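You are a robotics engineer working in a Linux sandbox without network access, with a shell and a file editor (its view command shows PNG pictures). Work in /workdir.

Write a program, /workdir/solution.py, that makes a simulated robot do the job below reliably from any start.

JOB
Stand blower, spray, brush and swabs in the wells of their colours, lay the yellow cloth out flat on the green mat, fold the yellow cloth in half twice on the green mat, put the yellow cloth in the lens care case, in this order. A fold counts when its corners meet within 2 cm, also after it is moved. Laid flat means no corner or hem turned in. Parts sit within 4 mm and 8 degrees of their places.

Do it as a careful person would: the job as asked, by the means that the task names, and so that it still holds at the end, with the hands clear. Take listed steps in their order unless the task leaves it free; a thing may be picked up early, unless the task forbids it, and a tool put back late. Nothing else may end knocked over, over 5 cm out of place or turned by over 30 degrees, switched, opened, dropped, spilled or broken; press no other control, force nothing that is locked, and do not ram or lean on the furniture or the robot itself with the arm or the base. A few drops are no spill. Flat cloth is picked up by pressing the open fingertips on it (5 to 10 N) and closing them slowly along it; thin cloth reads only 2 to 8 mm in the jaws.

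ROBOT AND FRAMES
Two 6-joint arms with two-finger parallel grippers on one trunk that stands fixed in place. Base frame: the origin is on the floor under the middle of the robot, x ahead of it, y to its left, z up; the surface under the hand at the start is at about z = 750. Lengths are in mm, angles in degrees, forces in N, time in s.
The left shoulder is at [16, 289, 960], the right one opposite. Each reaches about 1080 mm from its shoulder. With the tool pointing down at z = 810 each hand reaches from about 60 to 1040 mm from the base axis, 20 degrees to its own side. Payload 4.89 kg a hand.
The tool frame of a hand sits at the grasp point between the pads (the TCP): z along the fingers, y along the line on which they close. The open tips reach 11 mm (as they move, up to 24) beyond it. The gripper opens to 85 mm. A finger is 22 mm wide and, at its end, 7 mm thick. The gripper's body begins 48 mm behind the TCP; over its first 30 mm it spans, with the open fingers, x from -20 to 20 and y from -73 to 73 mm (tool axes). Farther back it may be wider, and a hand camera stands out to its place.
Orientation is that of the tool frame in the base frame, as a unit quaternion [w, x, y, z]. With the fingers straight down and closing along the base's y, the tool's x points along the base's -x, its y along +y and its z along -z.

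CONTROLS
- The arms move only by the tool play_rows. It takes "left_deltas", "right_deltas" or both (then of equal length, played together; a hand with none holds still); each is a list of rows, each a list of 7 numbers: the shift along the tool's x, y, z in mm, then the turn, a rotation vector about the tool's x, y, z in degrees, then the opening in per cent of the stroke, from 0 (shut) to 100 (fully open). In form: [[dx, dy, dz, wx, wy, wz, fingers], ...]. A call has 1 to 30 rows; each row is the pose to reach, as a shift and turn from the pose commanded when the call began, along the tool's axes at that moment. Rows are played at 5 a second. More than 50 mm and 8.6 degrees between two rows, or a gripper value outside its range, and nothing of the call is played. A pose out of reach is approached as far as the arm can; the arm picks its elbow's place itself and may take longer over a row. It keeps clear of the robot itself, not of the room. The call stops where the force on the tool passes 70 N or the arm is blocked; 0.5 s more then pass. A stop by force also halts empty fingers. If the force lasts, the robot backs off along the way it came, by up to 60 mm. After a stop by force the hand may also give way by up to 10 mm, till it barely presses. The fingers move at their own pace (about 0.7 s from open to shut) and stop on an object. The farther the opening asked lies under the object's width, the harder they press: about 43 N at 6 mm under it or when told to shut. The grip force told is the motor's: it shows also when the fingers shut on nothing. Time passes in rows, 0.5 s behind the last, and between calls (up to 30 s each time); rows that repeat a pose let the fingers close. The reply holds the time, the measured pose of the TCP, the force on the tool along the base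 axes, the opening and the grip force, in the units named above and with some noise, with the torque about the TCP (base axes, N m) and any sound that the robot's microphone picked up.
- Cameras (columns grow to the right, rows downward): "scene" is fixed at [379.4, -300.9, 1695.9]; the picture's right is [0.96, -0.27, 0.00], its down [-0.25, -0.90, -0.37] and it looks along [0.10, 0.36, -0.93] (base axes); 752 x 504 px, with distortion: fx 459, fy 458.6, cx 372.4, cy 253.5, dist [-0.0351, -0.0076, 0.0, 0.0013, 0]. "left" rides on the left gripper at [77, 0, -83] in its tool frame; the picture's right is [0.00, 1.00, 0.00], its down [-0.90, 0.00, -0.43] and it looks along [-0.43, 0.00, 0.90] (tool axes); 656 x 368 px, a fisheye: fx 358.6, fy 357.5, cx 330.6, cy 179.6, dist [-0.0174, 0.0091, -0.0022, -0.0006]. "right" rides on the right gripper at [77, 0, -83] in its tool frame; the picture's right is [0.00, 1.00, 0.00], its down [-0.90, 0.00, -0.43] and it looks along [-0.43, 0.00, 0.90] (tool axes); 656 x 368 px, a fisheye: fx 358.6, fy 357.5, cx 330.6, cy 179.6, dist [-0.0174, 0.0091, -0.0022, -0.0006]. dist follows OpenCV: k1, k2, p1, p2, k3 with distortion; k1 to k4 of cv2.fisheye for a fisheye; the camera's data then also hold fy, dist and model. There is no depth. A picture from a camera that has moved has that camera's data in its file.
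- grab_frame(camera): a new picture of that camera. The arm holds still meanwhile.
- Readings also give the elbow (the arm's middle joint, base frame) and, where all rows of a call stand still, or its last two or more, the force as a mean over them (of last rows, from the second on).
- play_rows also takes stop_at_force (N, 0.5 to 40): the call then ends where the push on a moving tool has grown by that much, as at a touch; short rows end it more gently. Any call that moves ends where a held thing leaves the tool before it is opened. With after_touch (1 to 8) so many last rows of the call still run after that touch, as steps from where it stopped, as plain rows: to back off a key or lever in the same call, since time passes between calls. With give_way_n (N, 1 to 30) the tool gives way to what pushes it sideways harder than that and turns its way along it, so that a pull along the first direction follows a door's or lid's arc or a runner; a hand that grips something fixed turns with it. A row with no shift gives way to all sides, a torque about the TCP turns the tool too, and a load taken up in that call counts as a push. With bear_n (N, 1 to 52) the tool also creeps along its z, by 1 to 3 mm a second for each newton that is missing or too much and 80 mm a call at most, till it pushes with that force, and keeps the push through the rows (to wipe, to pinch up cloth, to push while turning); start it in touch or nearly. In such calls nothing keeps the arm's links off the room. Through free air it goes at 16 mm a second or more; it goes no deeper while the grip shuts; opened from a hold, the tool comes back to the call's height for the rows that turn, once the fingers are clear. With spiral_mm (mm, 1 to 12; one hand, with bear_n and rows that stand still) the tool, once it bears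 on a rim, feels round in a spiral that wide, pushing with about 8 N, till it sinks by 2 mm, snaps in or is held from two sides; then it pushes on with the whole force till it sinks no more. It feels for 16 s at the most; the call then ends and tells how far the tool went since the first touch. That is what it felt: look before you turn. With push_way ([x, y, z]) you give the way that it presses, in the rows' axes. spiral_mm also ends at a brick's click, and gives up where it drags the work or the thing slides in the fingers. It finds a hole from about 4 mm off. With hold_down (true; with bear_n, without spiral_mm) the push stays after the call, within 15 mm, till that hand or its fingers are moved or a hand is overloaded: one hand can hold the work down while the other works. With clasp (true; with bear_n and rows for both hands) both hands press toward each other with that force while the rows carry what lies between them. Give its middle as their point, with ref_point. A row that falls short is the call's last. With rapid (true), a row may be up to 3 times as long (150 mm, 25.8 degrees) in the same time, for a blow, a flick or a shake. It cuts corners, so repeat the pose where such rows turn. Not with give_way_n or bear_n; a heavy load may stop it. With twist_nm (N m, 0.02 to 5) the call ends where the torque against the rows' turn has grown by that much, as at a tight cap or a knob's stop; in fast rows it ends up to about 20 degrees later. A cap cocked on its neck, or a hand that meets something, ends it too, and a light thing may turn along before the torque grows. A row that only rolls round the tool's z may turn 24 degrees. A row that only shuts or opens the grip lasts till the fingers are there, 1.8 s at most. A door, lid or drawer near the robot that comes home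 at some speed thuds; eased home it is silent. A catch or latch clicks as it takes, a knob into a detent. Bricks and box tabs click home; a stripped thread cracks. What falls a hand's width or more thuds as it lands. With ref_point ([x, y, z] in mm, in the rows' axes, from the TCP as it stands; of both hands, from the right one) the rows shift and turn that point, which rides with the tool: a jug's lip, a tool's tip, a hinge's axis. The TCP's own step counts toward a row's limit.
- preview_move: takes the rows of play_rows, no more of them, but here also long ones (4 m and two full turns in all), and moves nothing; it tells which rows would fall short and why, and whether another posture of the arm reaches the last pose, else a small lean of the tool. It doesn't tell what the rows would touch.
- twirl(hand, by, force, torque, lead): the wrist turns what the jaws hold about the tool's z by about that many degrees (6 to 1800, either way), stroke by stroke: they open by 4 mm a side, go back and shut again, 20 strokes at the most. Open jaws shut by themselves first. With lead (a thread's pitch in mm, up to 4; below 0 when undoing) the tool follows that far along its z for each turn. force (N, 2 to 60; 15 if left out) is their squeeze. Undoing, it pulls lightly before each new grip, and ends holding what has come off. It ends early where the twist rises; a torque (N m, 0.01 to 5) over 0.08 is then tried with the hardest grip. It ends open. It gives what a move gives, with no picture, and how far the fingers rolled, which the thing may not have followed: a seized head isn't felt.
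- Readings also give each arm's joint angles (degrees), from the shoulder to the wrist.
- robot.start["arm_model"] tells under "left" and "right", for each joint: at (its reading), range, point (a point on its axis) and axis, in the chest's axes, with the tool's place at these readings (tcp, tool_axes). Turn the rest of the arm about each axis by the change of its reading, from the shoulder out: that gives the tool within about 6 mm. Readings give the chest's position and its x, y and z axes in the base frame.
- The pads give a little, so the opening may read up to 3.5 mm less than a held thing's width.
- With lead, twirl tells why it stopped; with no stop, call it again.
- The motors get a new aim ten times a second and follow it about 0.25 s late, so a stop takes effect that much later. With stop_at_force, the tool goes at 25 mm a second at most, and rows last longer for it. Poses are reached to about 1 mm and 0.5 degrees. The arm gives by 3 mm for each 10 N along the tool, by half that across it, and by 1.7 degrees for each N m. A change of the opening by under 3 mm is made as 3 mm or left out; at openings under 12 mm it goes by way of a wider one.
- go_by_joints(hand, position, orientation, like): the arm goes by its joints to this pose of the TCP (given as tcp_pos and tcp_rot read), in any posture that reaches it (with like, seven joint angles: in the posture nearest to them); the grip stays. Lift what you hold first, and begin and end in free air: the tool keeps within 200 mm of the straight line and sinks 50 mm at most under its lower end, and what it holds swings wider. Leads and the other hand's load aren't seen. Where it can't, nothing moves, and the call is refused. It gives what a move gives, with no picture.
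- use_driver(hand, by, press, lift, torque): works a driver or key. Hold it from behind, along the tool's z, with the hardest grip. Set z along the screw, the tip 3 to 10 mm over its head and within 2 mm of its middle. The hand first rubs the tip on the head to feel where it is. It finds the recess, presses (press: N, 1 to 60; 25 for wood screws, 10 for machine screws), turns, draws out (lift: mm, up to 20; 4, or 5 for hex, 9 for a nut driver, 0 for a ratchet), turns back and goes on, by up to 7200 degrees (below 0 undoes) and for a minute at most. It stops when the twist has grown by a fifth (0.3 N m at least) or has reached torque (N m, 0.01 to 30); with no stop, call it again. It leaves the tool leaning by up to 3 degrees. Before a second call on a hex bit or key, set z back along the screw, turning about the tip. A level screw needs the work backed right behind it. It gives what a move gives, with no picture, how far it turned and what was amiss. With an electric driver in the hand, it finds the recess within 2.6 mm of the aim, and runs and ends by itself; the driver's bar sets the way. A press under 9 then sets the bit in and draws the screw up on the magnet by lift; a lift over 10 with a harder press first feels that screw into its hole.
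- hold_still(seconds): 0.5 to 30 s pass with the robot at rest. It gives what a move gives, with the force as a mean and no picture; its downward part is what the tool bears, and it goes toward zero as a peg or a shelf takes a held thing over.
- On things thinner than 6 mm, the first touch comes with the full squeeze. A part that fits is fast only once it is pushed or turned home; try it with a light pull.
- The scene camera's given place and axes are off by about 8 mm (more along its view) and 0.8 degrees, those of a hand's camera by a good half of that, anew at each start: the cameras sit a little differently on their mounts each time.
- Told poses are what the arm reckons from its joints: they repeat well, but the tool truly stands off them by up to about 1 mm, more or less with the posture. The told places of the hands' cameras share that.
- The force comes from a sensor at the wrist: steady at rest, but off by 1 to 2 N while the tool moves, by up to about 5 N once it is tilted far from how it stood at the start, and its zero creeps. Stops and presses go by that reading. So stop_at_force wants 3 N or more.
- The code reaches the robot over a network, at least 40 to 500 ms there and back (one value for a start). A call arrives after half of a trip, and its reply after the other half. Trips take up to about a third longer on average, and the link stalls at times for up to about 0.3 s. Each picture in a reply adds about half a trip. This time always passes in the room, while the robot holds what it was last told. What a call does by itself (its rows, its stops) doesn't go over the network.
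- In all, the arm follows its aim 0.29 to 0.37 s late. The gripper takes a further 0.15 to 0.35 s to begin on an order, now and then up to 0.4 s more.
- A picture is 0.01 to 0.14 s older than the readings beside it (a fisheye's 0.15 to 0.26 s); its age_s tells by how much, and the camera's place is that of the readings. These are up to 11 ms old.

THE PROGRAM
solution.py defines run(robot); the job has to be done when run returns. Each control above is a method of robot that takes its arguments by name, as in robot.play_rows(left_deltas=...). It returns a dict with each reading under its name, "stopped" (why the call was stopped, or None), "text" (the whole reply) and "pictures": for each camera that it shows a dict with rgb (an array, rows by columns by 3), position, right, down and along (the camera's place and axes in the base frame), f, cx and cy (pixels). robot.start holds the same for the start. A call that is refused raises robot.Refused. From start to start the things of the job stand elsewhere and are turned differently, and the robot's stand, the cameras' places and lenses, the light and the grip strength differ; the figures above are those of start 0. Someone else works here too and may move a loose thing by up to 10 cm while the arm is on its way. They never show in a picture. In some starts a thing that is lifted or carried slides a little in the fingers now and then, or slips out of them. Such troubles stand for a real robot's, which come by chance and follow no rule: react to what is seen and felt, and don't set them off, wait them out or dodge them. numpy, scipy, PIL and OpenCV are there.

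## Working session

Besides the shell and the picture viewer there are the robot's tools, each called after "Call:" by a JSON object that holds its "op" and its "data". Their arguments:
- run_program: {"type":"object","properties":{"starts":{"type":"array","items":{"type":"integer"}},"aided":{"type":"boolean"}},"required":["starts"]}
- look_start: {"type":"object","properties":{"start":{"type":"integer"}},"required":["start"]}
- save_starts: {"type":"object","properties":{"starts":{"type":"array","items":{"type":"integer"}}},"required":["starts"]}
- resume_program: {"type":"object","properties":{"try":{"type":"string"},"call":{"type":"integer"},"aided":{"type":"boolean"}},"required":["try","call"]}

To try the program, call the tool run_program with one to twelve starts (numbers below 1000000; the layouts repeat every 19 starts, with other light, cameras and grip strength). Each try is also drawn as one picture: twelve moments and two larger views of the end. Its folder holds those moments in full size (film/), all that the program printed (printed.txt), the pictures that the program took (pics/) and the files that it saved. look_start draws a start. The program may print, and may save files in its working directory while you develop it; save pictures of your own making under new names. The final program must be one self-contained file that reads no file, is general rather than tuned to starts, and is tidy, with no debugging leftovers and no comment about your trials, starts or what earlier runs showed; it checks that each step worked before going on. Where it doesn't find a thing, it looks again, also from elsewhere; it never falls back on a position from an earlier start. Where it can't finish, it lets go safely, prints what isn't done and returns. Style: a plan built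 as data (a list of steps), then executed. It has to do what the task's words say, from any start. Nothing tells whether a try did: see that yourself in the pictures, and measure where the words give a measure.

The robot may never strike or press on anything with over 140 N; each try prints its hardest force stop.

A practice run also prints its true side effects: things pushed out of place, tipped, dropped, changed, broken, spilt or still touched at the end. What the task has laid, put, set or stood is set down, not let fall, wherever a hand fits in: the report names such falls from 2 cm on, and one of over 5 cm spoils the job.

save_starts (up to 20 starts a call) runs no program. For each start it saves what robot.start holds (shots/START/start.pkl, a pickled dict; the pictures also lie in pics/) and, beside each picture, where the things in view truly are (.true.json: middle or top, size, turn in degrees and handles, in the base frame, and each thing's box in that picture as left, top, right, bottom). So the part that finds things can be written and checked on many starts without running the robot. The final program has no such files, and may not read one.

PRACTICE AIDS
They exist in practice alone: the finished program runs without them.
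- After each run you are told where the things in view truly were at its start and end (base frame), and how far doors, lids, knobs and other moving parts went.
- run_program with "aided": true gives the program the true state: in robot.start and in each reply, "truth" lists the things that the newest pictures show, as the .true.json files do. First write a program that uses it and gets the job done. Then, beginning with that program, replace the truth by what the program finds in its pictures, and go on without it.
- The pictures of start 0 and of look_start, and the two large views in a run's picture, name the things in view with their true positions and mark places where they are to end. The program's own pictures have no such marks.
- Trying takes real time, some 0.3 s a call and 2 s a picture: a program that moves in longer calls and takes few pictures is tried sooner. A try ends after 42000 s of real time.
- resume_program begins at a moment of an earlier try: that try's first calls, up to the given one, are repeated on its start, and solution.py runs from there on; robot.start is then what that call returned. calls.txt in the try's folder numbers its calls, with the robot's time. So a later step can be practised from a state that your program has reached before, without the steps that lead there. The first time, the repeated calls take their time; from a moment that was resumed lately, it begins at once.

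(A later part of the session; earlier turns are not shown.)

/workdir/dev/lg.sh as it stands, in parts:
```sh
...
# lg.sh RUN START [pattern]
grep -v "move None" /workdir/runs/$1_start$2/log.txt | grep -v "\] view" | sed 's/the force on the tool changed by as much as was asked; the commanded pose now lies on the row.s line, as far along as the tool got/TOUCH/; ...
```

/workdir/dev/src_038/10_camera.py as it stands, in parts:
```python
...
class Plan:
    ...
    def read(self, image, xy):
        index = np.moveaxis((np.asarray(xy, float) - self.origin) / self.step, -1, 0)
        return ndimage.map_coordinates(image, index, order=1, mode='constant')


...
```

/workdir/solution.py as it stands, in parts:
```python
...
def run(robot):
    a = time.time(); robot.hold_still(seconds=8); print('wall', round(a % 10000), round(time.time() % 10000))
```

View /tmp/m.jpg

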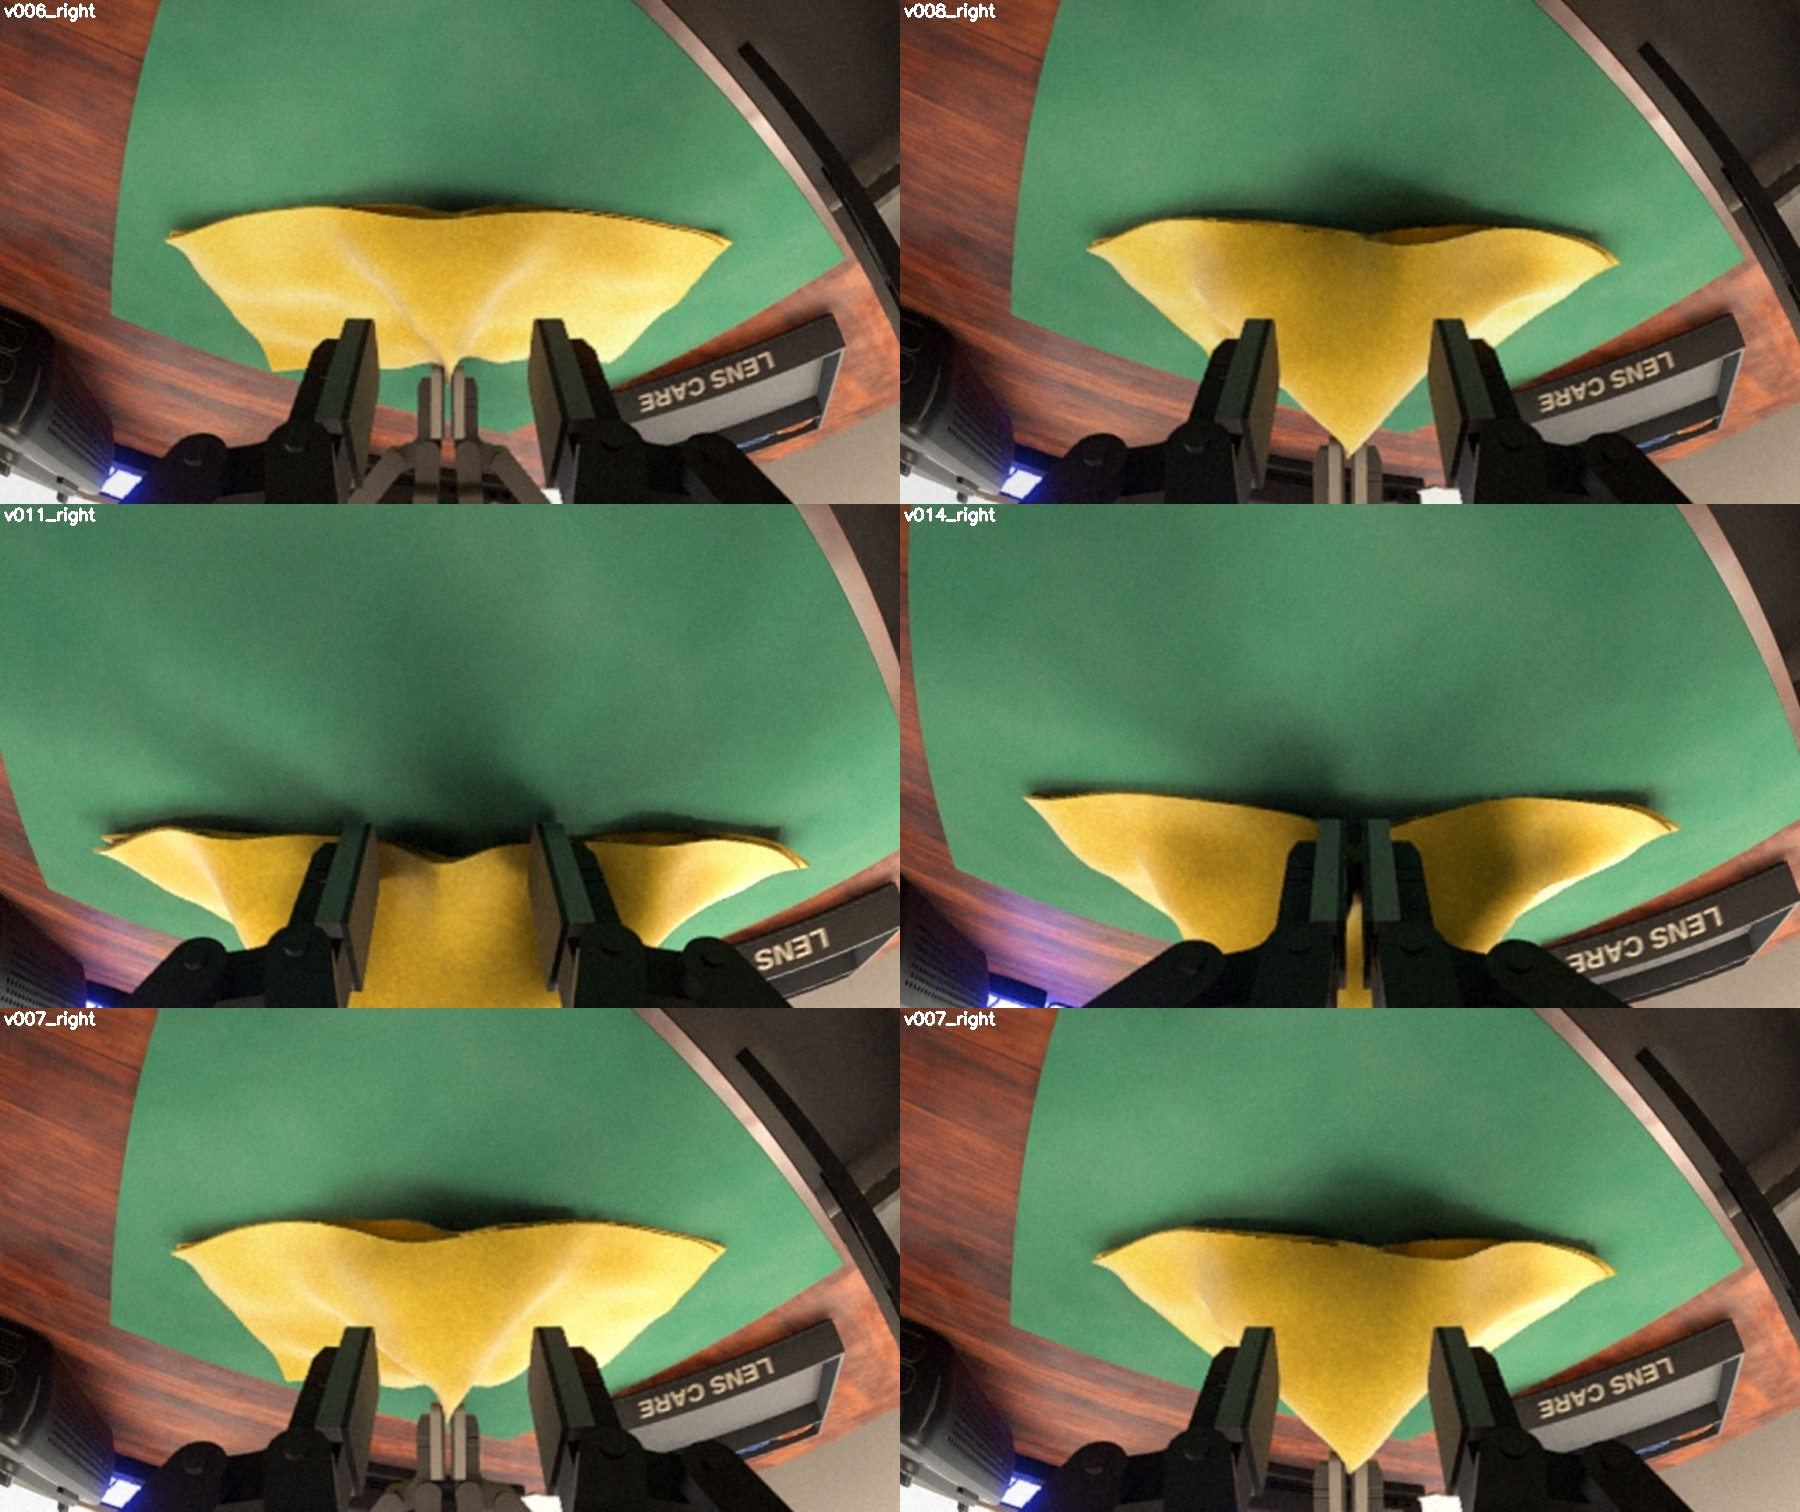

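```bash
cd /workdir; for s in 196 200 190 191 199 201 208; do echo "== $s"; awk '/GAPS fold1/{f=1} /TRUE hem/{f=0} f' runs/038_start$s/log.txt | grep -E "move|ENDS|fold1 \[\[" | sed "s/array//g; s/open [0-9.]* //; s/move None//; s/{'bear_n': 7}/B/; s/  */ /g" | cut -c1-130 | sed 2d; done
```

```text
== 196
[185 446.7|2054] ENDS [739.76 39.23] [638.22 -32.04]
[189 457.3|2080] {} ('left', ([750.9, 46.6, 817.7]), ([-1.9, 0.1, -1.4]), 39.4)
[190 458.9|2085] {} ('left', ([738. , 37.4, 782.7]), ([-1. , -0.6, -0.1]), 39.4)
[191 461.1|2099] B ('left', ([735.8, 36. , 777.9]), ([2.1, 2. , 7. ]), 39.4)
[192 468.6|2181] B ('left', ([736.2, 34. , 779.3]), ([-0.4, -2.8, 9.5]), 3.5)
[193 470.2|2200] {} ('left', ([734.6, 35.1, 788.4]), ([-1.4, 0. , -1. ]), 2.7)
[194 472.7|2229] {} ('left', ([721.1, 25.2, 836.1]), ([-2. , -0.3, -1.6]), 2.7)
[195 474.5|2252] {} ('right', ([628.7, -38.5, 817.4]), ([-0.3, -0.6, 0. ]), 39.4)
[196 476.1|2279] {} ('right', ([641.9, -29.3, 783.2]), ([-1.7, -0.5, 0.2]), 39.4)
[197 478.3|2317] B ('right', ([643.8, -28.2, 778.7]), ([-4. , -1.5, 4.6]), 39.8)
[198 481.5|2374] B ('right', ([644.4, -27.7, 779.3]), ([-2.3, -1.9, 6.9]), 3.5)
[199 483.1|2395] {} ('right', ([644.2, -27.8, 789.9]), ([-0.8, 0. , -0.6]), 3.5)
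== 200
[191 414.3|2273] ENDS [690.34 39.58] [587.37 -30.98]
[195 422.9|2300] {} ('left', ([700.4, 46.6, 817. ]), ([-1.2, 0.9, -2.2]), 39.2)
[196 424.3|2308] {} ('left', ([687.5, 38. , 783.1]), ([-1.5, 0.8, -2.1]), 39.2)
[197 426.2|2323] B ('left', ([685.6, 36.3, 777.7]), ([0.3, 3.1, 5.9]), 39.5)
[198 433.6|2395] B ('left', ([685. , 35.8, 779.1]), ([-1.1, 1.4, 6.1]), 3.5)
[199 434.9|2405] {} ('left', ([683.9, 35.8, 788.4]), ([-1.6, 0.9, -2.8]), 3.5)
[200 437.1|2422] {} ('left', ([670. , 25.7, 835.7]), ([-2.1, 1.3, -2.9]), 3.5)
[201 438.6|2434] {} ('right', ([577.4, -37.5, 817.4]), ([-2.4, 0.3, 0.6]), 38.8)
[202 439.9|2445] {} ('right', ([590.9, -28.4, 782.9]), ([-1.7, 0.3, 0.5]), 38.8)
[203 441.9|2463] B ('right', ([593. , -26.7, 777. ]), ([-5.7, -1.8, 7.4]), 39.2)
[204 445.5|2516] B ('right', ([592.3, -26. , 778.7]), ([-4.4, 1.3, 7.2]), 4.5)
[205 446.8|2530] {} ('right', ([593.4, -26.5, 789.9]), ([-2.3, 0.9, 0.1]), 3.8)
== 190
[152 340.5|1760] ENDS [590.27 87.98] [488.87 18.47]
[156 349.4|1787] {} ('left', ([601.3, 96.4, 817.5]), ([0.9, 1.1, 1.2]), 40.3)
[157 350.8|1794] {} ('left', ([588.3, 87.1, 783.3]), ([0.5, 1. , 1.4]), 40.3)
[158 352.9|1812] B ('left', ([586.4, 85.6, 778.2]), ([0.4, 2.3, 4.3]), 40.3)
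[159 360.4|1895] B ('left', ([586.3, 85.5, 779.8]), ([-0.1, -0.3, 6.7]), 2.9)
[160 361.8|1908] {} ('left', ([586.1, 85.6, 791.5]), ([0.3, 0.9, 0.6]), 2.9)
[161 363.9|1925] {} ('left', ([572.1, 75.7, 837.5]), ([0.5, 0.9, 1. ]), 2.9)
[162 365.5|1938] {} ('right', ([479.2, 11.8, 817. ]), ([ 0.6, -0.5, 0.5]), 39.1)
[163 367.0|1950] {} ('right', ([492.4, 20.6, 782.4]), ([ 0.3, -0.3, 1.6]), 39.1)
[164 369.0|1968] B ('right', ([494. , 21.9, 778.2]), ([-0.3, -1.1, 6. ]), 39.7)
[165 371.9|2012] B ('right', ([494.8, 22.2, 779.6]), ([-0.1, -1.6, 7.4]), 4.9)
[166 374.0|2048] {} ('right', ([494.1, 21.7, 790.4]), ([ 0.9, -0.4, 0. ]), 3.2)
== 191
[178 432.1|2275] ENDS [586.83 38.08] [486.91 -33.5 ]
[182 442.4|2309] {} ('left', ([598.3, 45.6, 817.4]), ([-1.4, -1.3, 0.3]), 39.2)
[183 444.1|2318] {} ('left', ([584.4, 36.4, 782.8]), ([-1.1, -1.8, 0.8]), 39.2)
[184 446.4|2338] B ('left', ([583.3, 35. , 778.2]), ([-0.8, 0.1, 8.3]), 39.6)
[185 454.0|2429] B ('left', ([583.2, 34. , 779.6]), ([-0.4, -2.1, 7.7]), 4.3)
[186 455.7|2447] {} ('left', ([582.1, 34.8, 790.2]), ([-1.8, -1.8, 0.4]), 4.1)
[187 457.9|2468] {} ('left', ([568.2, 24.5, 837.1]), ([-1.4, -1.8, -0.6]), 4.1)
[188 459.8|2482] {} ('right', ([477.3, -40.7, 817.9]), ([-0.7, -0.2, 2.5]), 39.2)
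[189 461.4|2496] {} ('right', ([490.6, -31.6, 783.2]), ([-1.1, -0.4, 2.3]), 39.2)
[190 463.6|2518] B ('right', ([492. , -30.4, 779.9]), ([-1. , -1.2, 1.7]), 39.2)
[191 471.4|2615] B ('right', ([492. , -30.3, 779.8]), ([-0.2, -0.8, 5.7]), 4.1)
[192 473.1|2633] {} ('right', ([492.6, -29.9, 792. ]), ([-0.9, -0.5, 1.8]), 4.1)
== 199
[220 542.7|2542] ENDS [689.12 89.08] [586.7 18.1]
[224 552.3|2565] {} ('left', ([700.6, 96.6, 817.1]), ([ 0.5, 1.6, -0.4]), 39.3)
[225 553.9|2571] {} ('left', ([687. , 87.8, 783. ]), ([-0.1, 1.5, -1.2]), 39.3)
[226 556.0|2584] B ('left', ([685.1, 86.2, 777.9]), ([1.7, 4.2, 5.2]), 39.6)
[227 563.3|2678] B ('left', ([684.9, 86.5, 779.4]), ([-1. , 4.5, 5.8]), 3.3)
[228 564.7|2696] {} ('left', ([684.6, 85.7, 790.3]), ([ 0.2, 1.1, -1.9]), 3.3)
[229 567.1|2728] {} ('left', ([670.3, 76.2, 836.6]), ([ 0.8, 1.7, -1.7]), 3.3)
[230 568.8|2752] {} ('right', ([576.8, 11.4, 817.5]), ([-0.1, -0.5, 0.3]), 39.6)
[231 570.3|2774] {} ('right', ([590. , 20.2, 783.7]), ([-0.1, -0.3, 0.7]), 39.6)
[232 572.4|2805] B ('right', ([592.2, 21.6, 778.7]), ([-2.2, -1.2, 4.7]), 39.9)
[233 575.7|2854] B ('right', ([592.9, 22.2, 780.2]), ([-0.2, 0.1, 6.8]), 3.6)
[234 577.2|2875] {} ('right', ([592.8, 22.1, 790.6]), ([-0.4, -0.2, 0.1]), 3.6)
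== 201
[225 524.4|2523] ENDS [591.79 90.4 ] [487.88 20.14]
[229 534.1|2542] {} ('left', ([603.3, 97.2, 817.8]), ([ 0.6, -0.9, 1.3]), 40.1)
[230 535.6|2549] {} ('left', ([589.8, 88.5, 782.9]), ([0.4, 0.1, 0.7]), 40.1)
[231 537.8|2568] B ('left', ([588.1, 87.1, 777.2]), ([0.4, 1.7, 6.2]), 40.5)
[232 545.4|2633] B ('left', ([588.3, 86.9, 779. ]), ([-1.8, 0.4, 9.1]), 3.2)
[233 546.9|2647] {} ('left', ([587. , 87.1, 789.9]), ([-0.5, -1.5, 0.6]), 2.9)
[234 549.3|2676] {} ('left', ([573.4, 77. , 837.8]), ([-0.4, -0.7, 1.5]), 2.9)
[235 551.1|2698] {} ('right', ([478.1, 13.6, 817.8]), ([0.5, 1.4, 0.1]), 40.5)
[236 552.6|2718] {} ('right', ([490.8, 22.6, 782.9]), ([0.3, 1.5, 0.5]), 40.5)
[237 554.8|2746] B ('right', ([493.3, 24.2, 778.1]), ([-2.4, -0.6, 5. ]), 40.5)
[238 562.4|2874] B ('right', ([493.4, 24.6, 779.8]), ([1.1, 2.4, 3.1]), 4.4)
[239 564.0|2898] {} ('right', ([493.2, 24.7, 789.2]), ([ 0.4, 1.4, -0.6]), 4.4)
== 208
[176 427.6|2368] ENDS [539.76 190.94] [438.45 119.13]
[180 437.6|2392] {} ('left', ([551.1, 198.9, 817.5]), ([-0.5, 0.5, 0.5]), 38.8)
[181 439.2|2395] {} ('left', ([537.8, 189.7, 783.2]), ([-0.3, 0.1, 0.8]), 38.8)
[182 441.4|2407] B ('left', ([536.1, 187.6, 777.8]), ([0. , 2.1, 6.9]), 39.3)
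[183 444.4|2430] B ('left', ([536.2, 186.8, 779.5]), ([ 0.3, -1.4, 9.7]), 2.7)
[184 446.1|2442] {} ('left', ([535.3, 187.9, 790.5]), ([-0.5, 0.4, 0.1]), 2.4)
[185 448.3|2459] {} ('left', ([520.8, 177.3, 837.5]), ([-0.7, 0.5, 0.2]), 2.4)
[186 450.1|2471] {} ('right', ([428.4, 112.3, 817.6]), ([1. , 0.6, 0.9]), 39.3)
[187 451.8|2488] {} ('right', ([441.1, 122. , 782.8]), ([0.7, 0.9, 0.5]), 39.3)
[188 454.0|2513] B ('right', ([443.6, 123.2, 776.7]), ([-1.9, -2.1, 7.3]), 39.6)
[189 470.6|2706] B ('right', ([443.4, 123.4, 778.3]), ([-0.1, 0.3, 8.1]), 2.4)
[190 472.2|2727] {} ('right', ([443.2, 123.2, 789.8]), ([1.1, 0.9, 0. ]), 2.4)
```

```bash
cd /workdir; python3 - <<'E'
import re,sys,subprocess
fs=[]
for s in '195 196 200 190 191 193 199 201 206 204 192 208'.split():
    L=open(f'runs/038_start{s}/log.txt').read().split('\n')
    k=[int(l[1:].split()[0]) for l in L if 'GAPS fold1' in l]
    k=k[-1] if s=='195' else k[0]
    fs.append(f'runs/038_start{s}/v{k:03d}_right.pkl')
subprocess.run(['python3','dev/cz.py','4','150','0.65']+fs)
E
```

```text
(no output)
```

View /tmp/m.jpg

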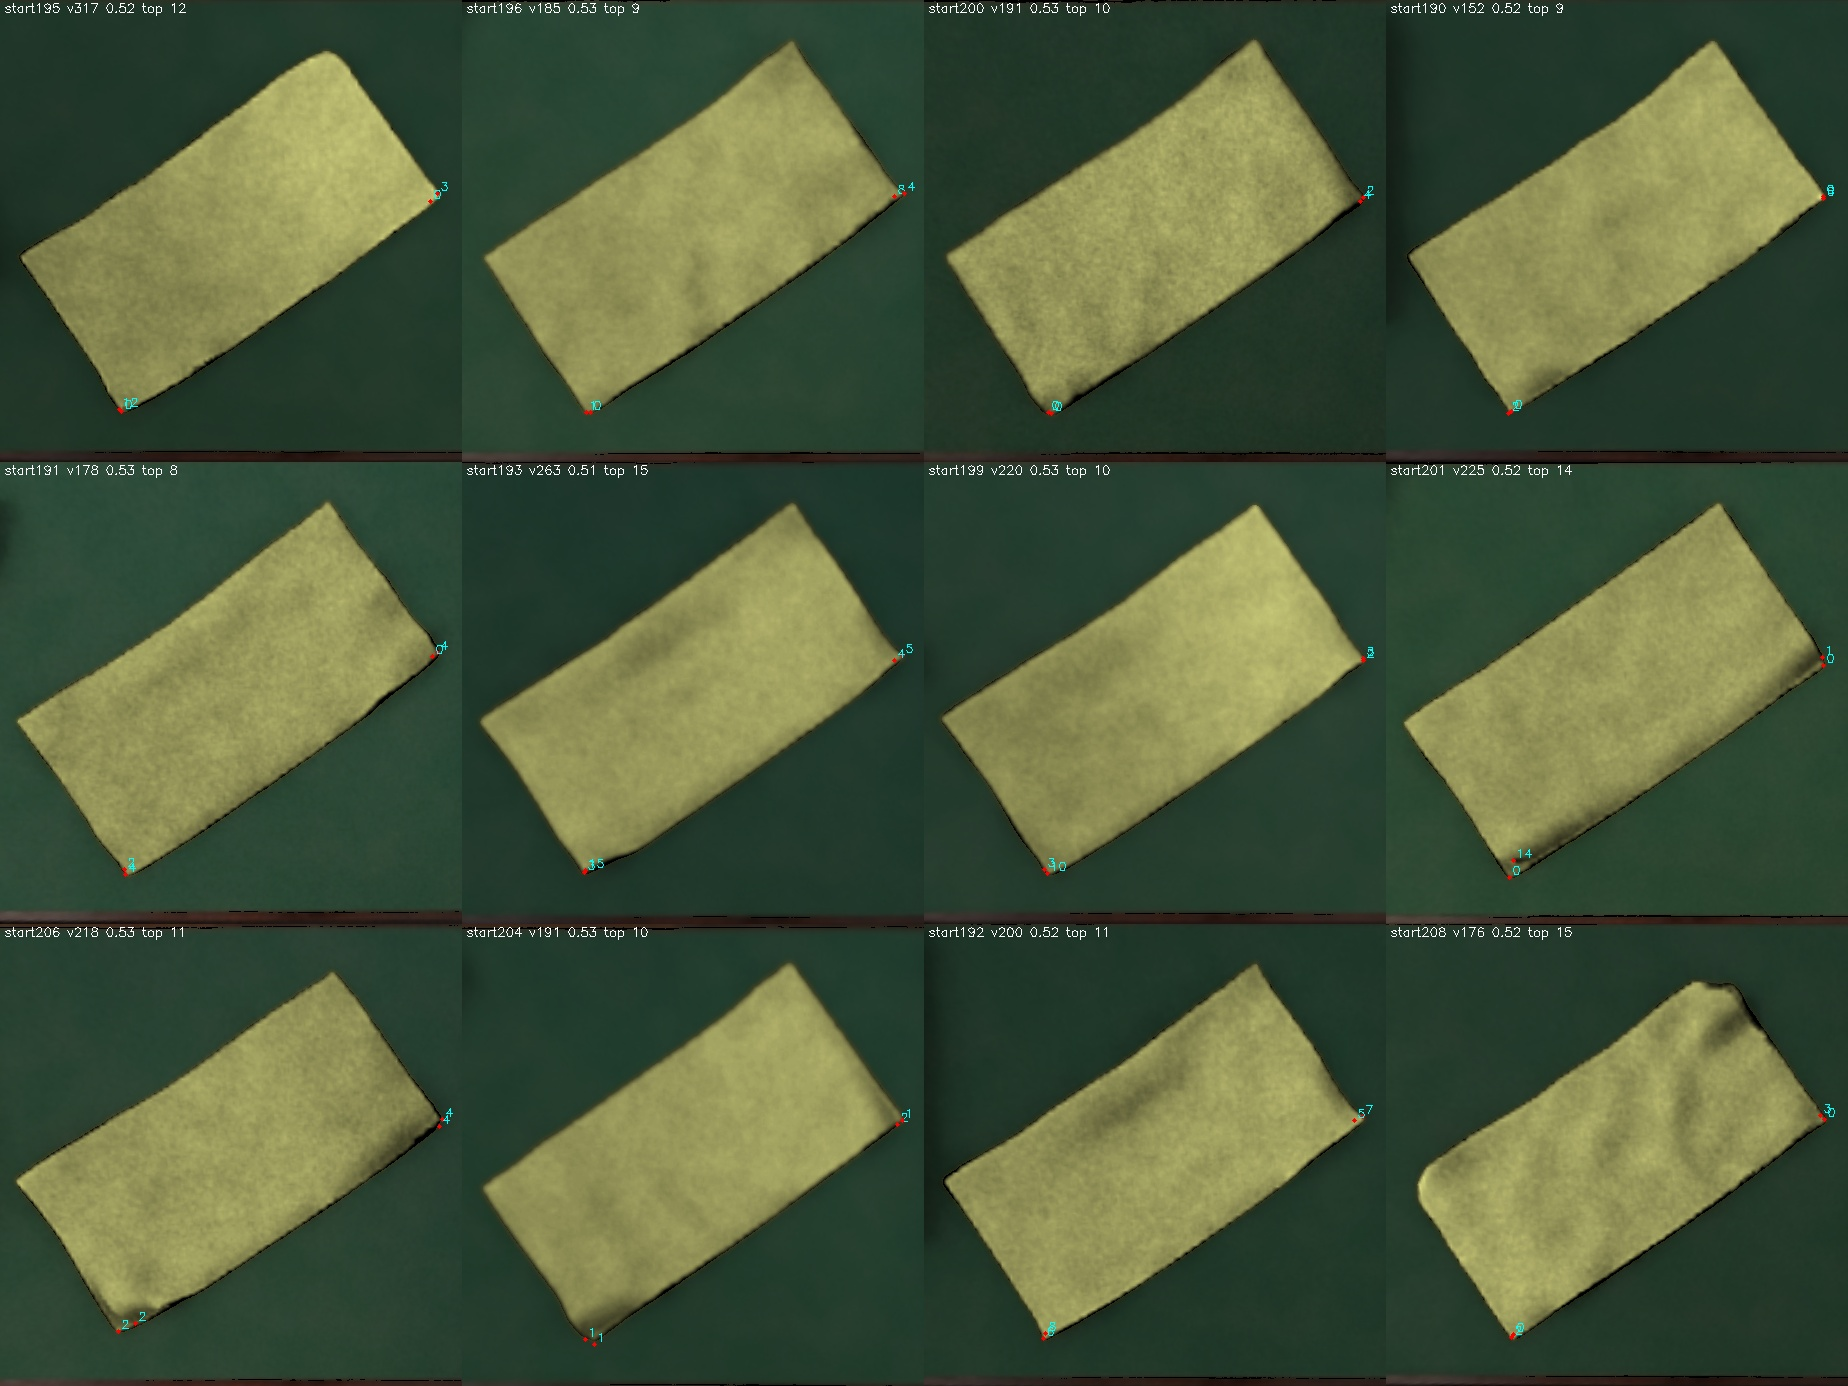

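```bash
cd /workdir; ls; ls dev dev/src; wc -l dev/src/*
```

```text
dev
pics
plotl.py
runs
shots
solution.py
start0
summ.py
summ.txt
truth.py
dev:
a1.py
a2.py
a3.py
a4.py
a5.py
a6.py
a7.py
base0.py
cl0.py
cm.py
counter
crop.py
cz.py
devhooks.py
ds.py
e1.py
e10.py
e11.py
e12.py
e13.py
e14.py
e15.py
e16.py
e17.py
e18.py
e19.py
e2.py
e20.py
e21.py
e22.py
e23.py
e24.py
e25.py
e26.py
e27.py
e3.py
e4.py
e5.py
e6.py
e7.py
e8.py
e9.py
it.py
lg.sh
lib.py
lib0.py
mk.sh
mock.py
mont.py
mounts5.pkl
old_50_cloth_017.py
pv.py
sh.sh
src
src_022
src_023
src_024
src_025
src_036
src_038
vis0.py
x0.py
x1.py
z.py

dev/src:
10_camera.py
20_vision.py
30_motion.py
40_items.py
50_cloth.py
90_main.py
   219 dev/src/10_camera.py
   541 dev/src/20_vision.py
   182 dev/src/30_motion.py
   614 dev/src/40_items.py
   655 dev/src/50_cloth.py
    56 dev/src/90_main.py
  2267 total
```

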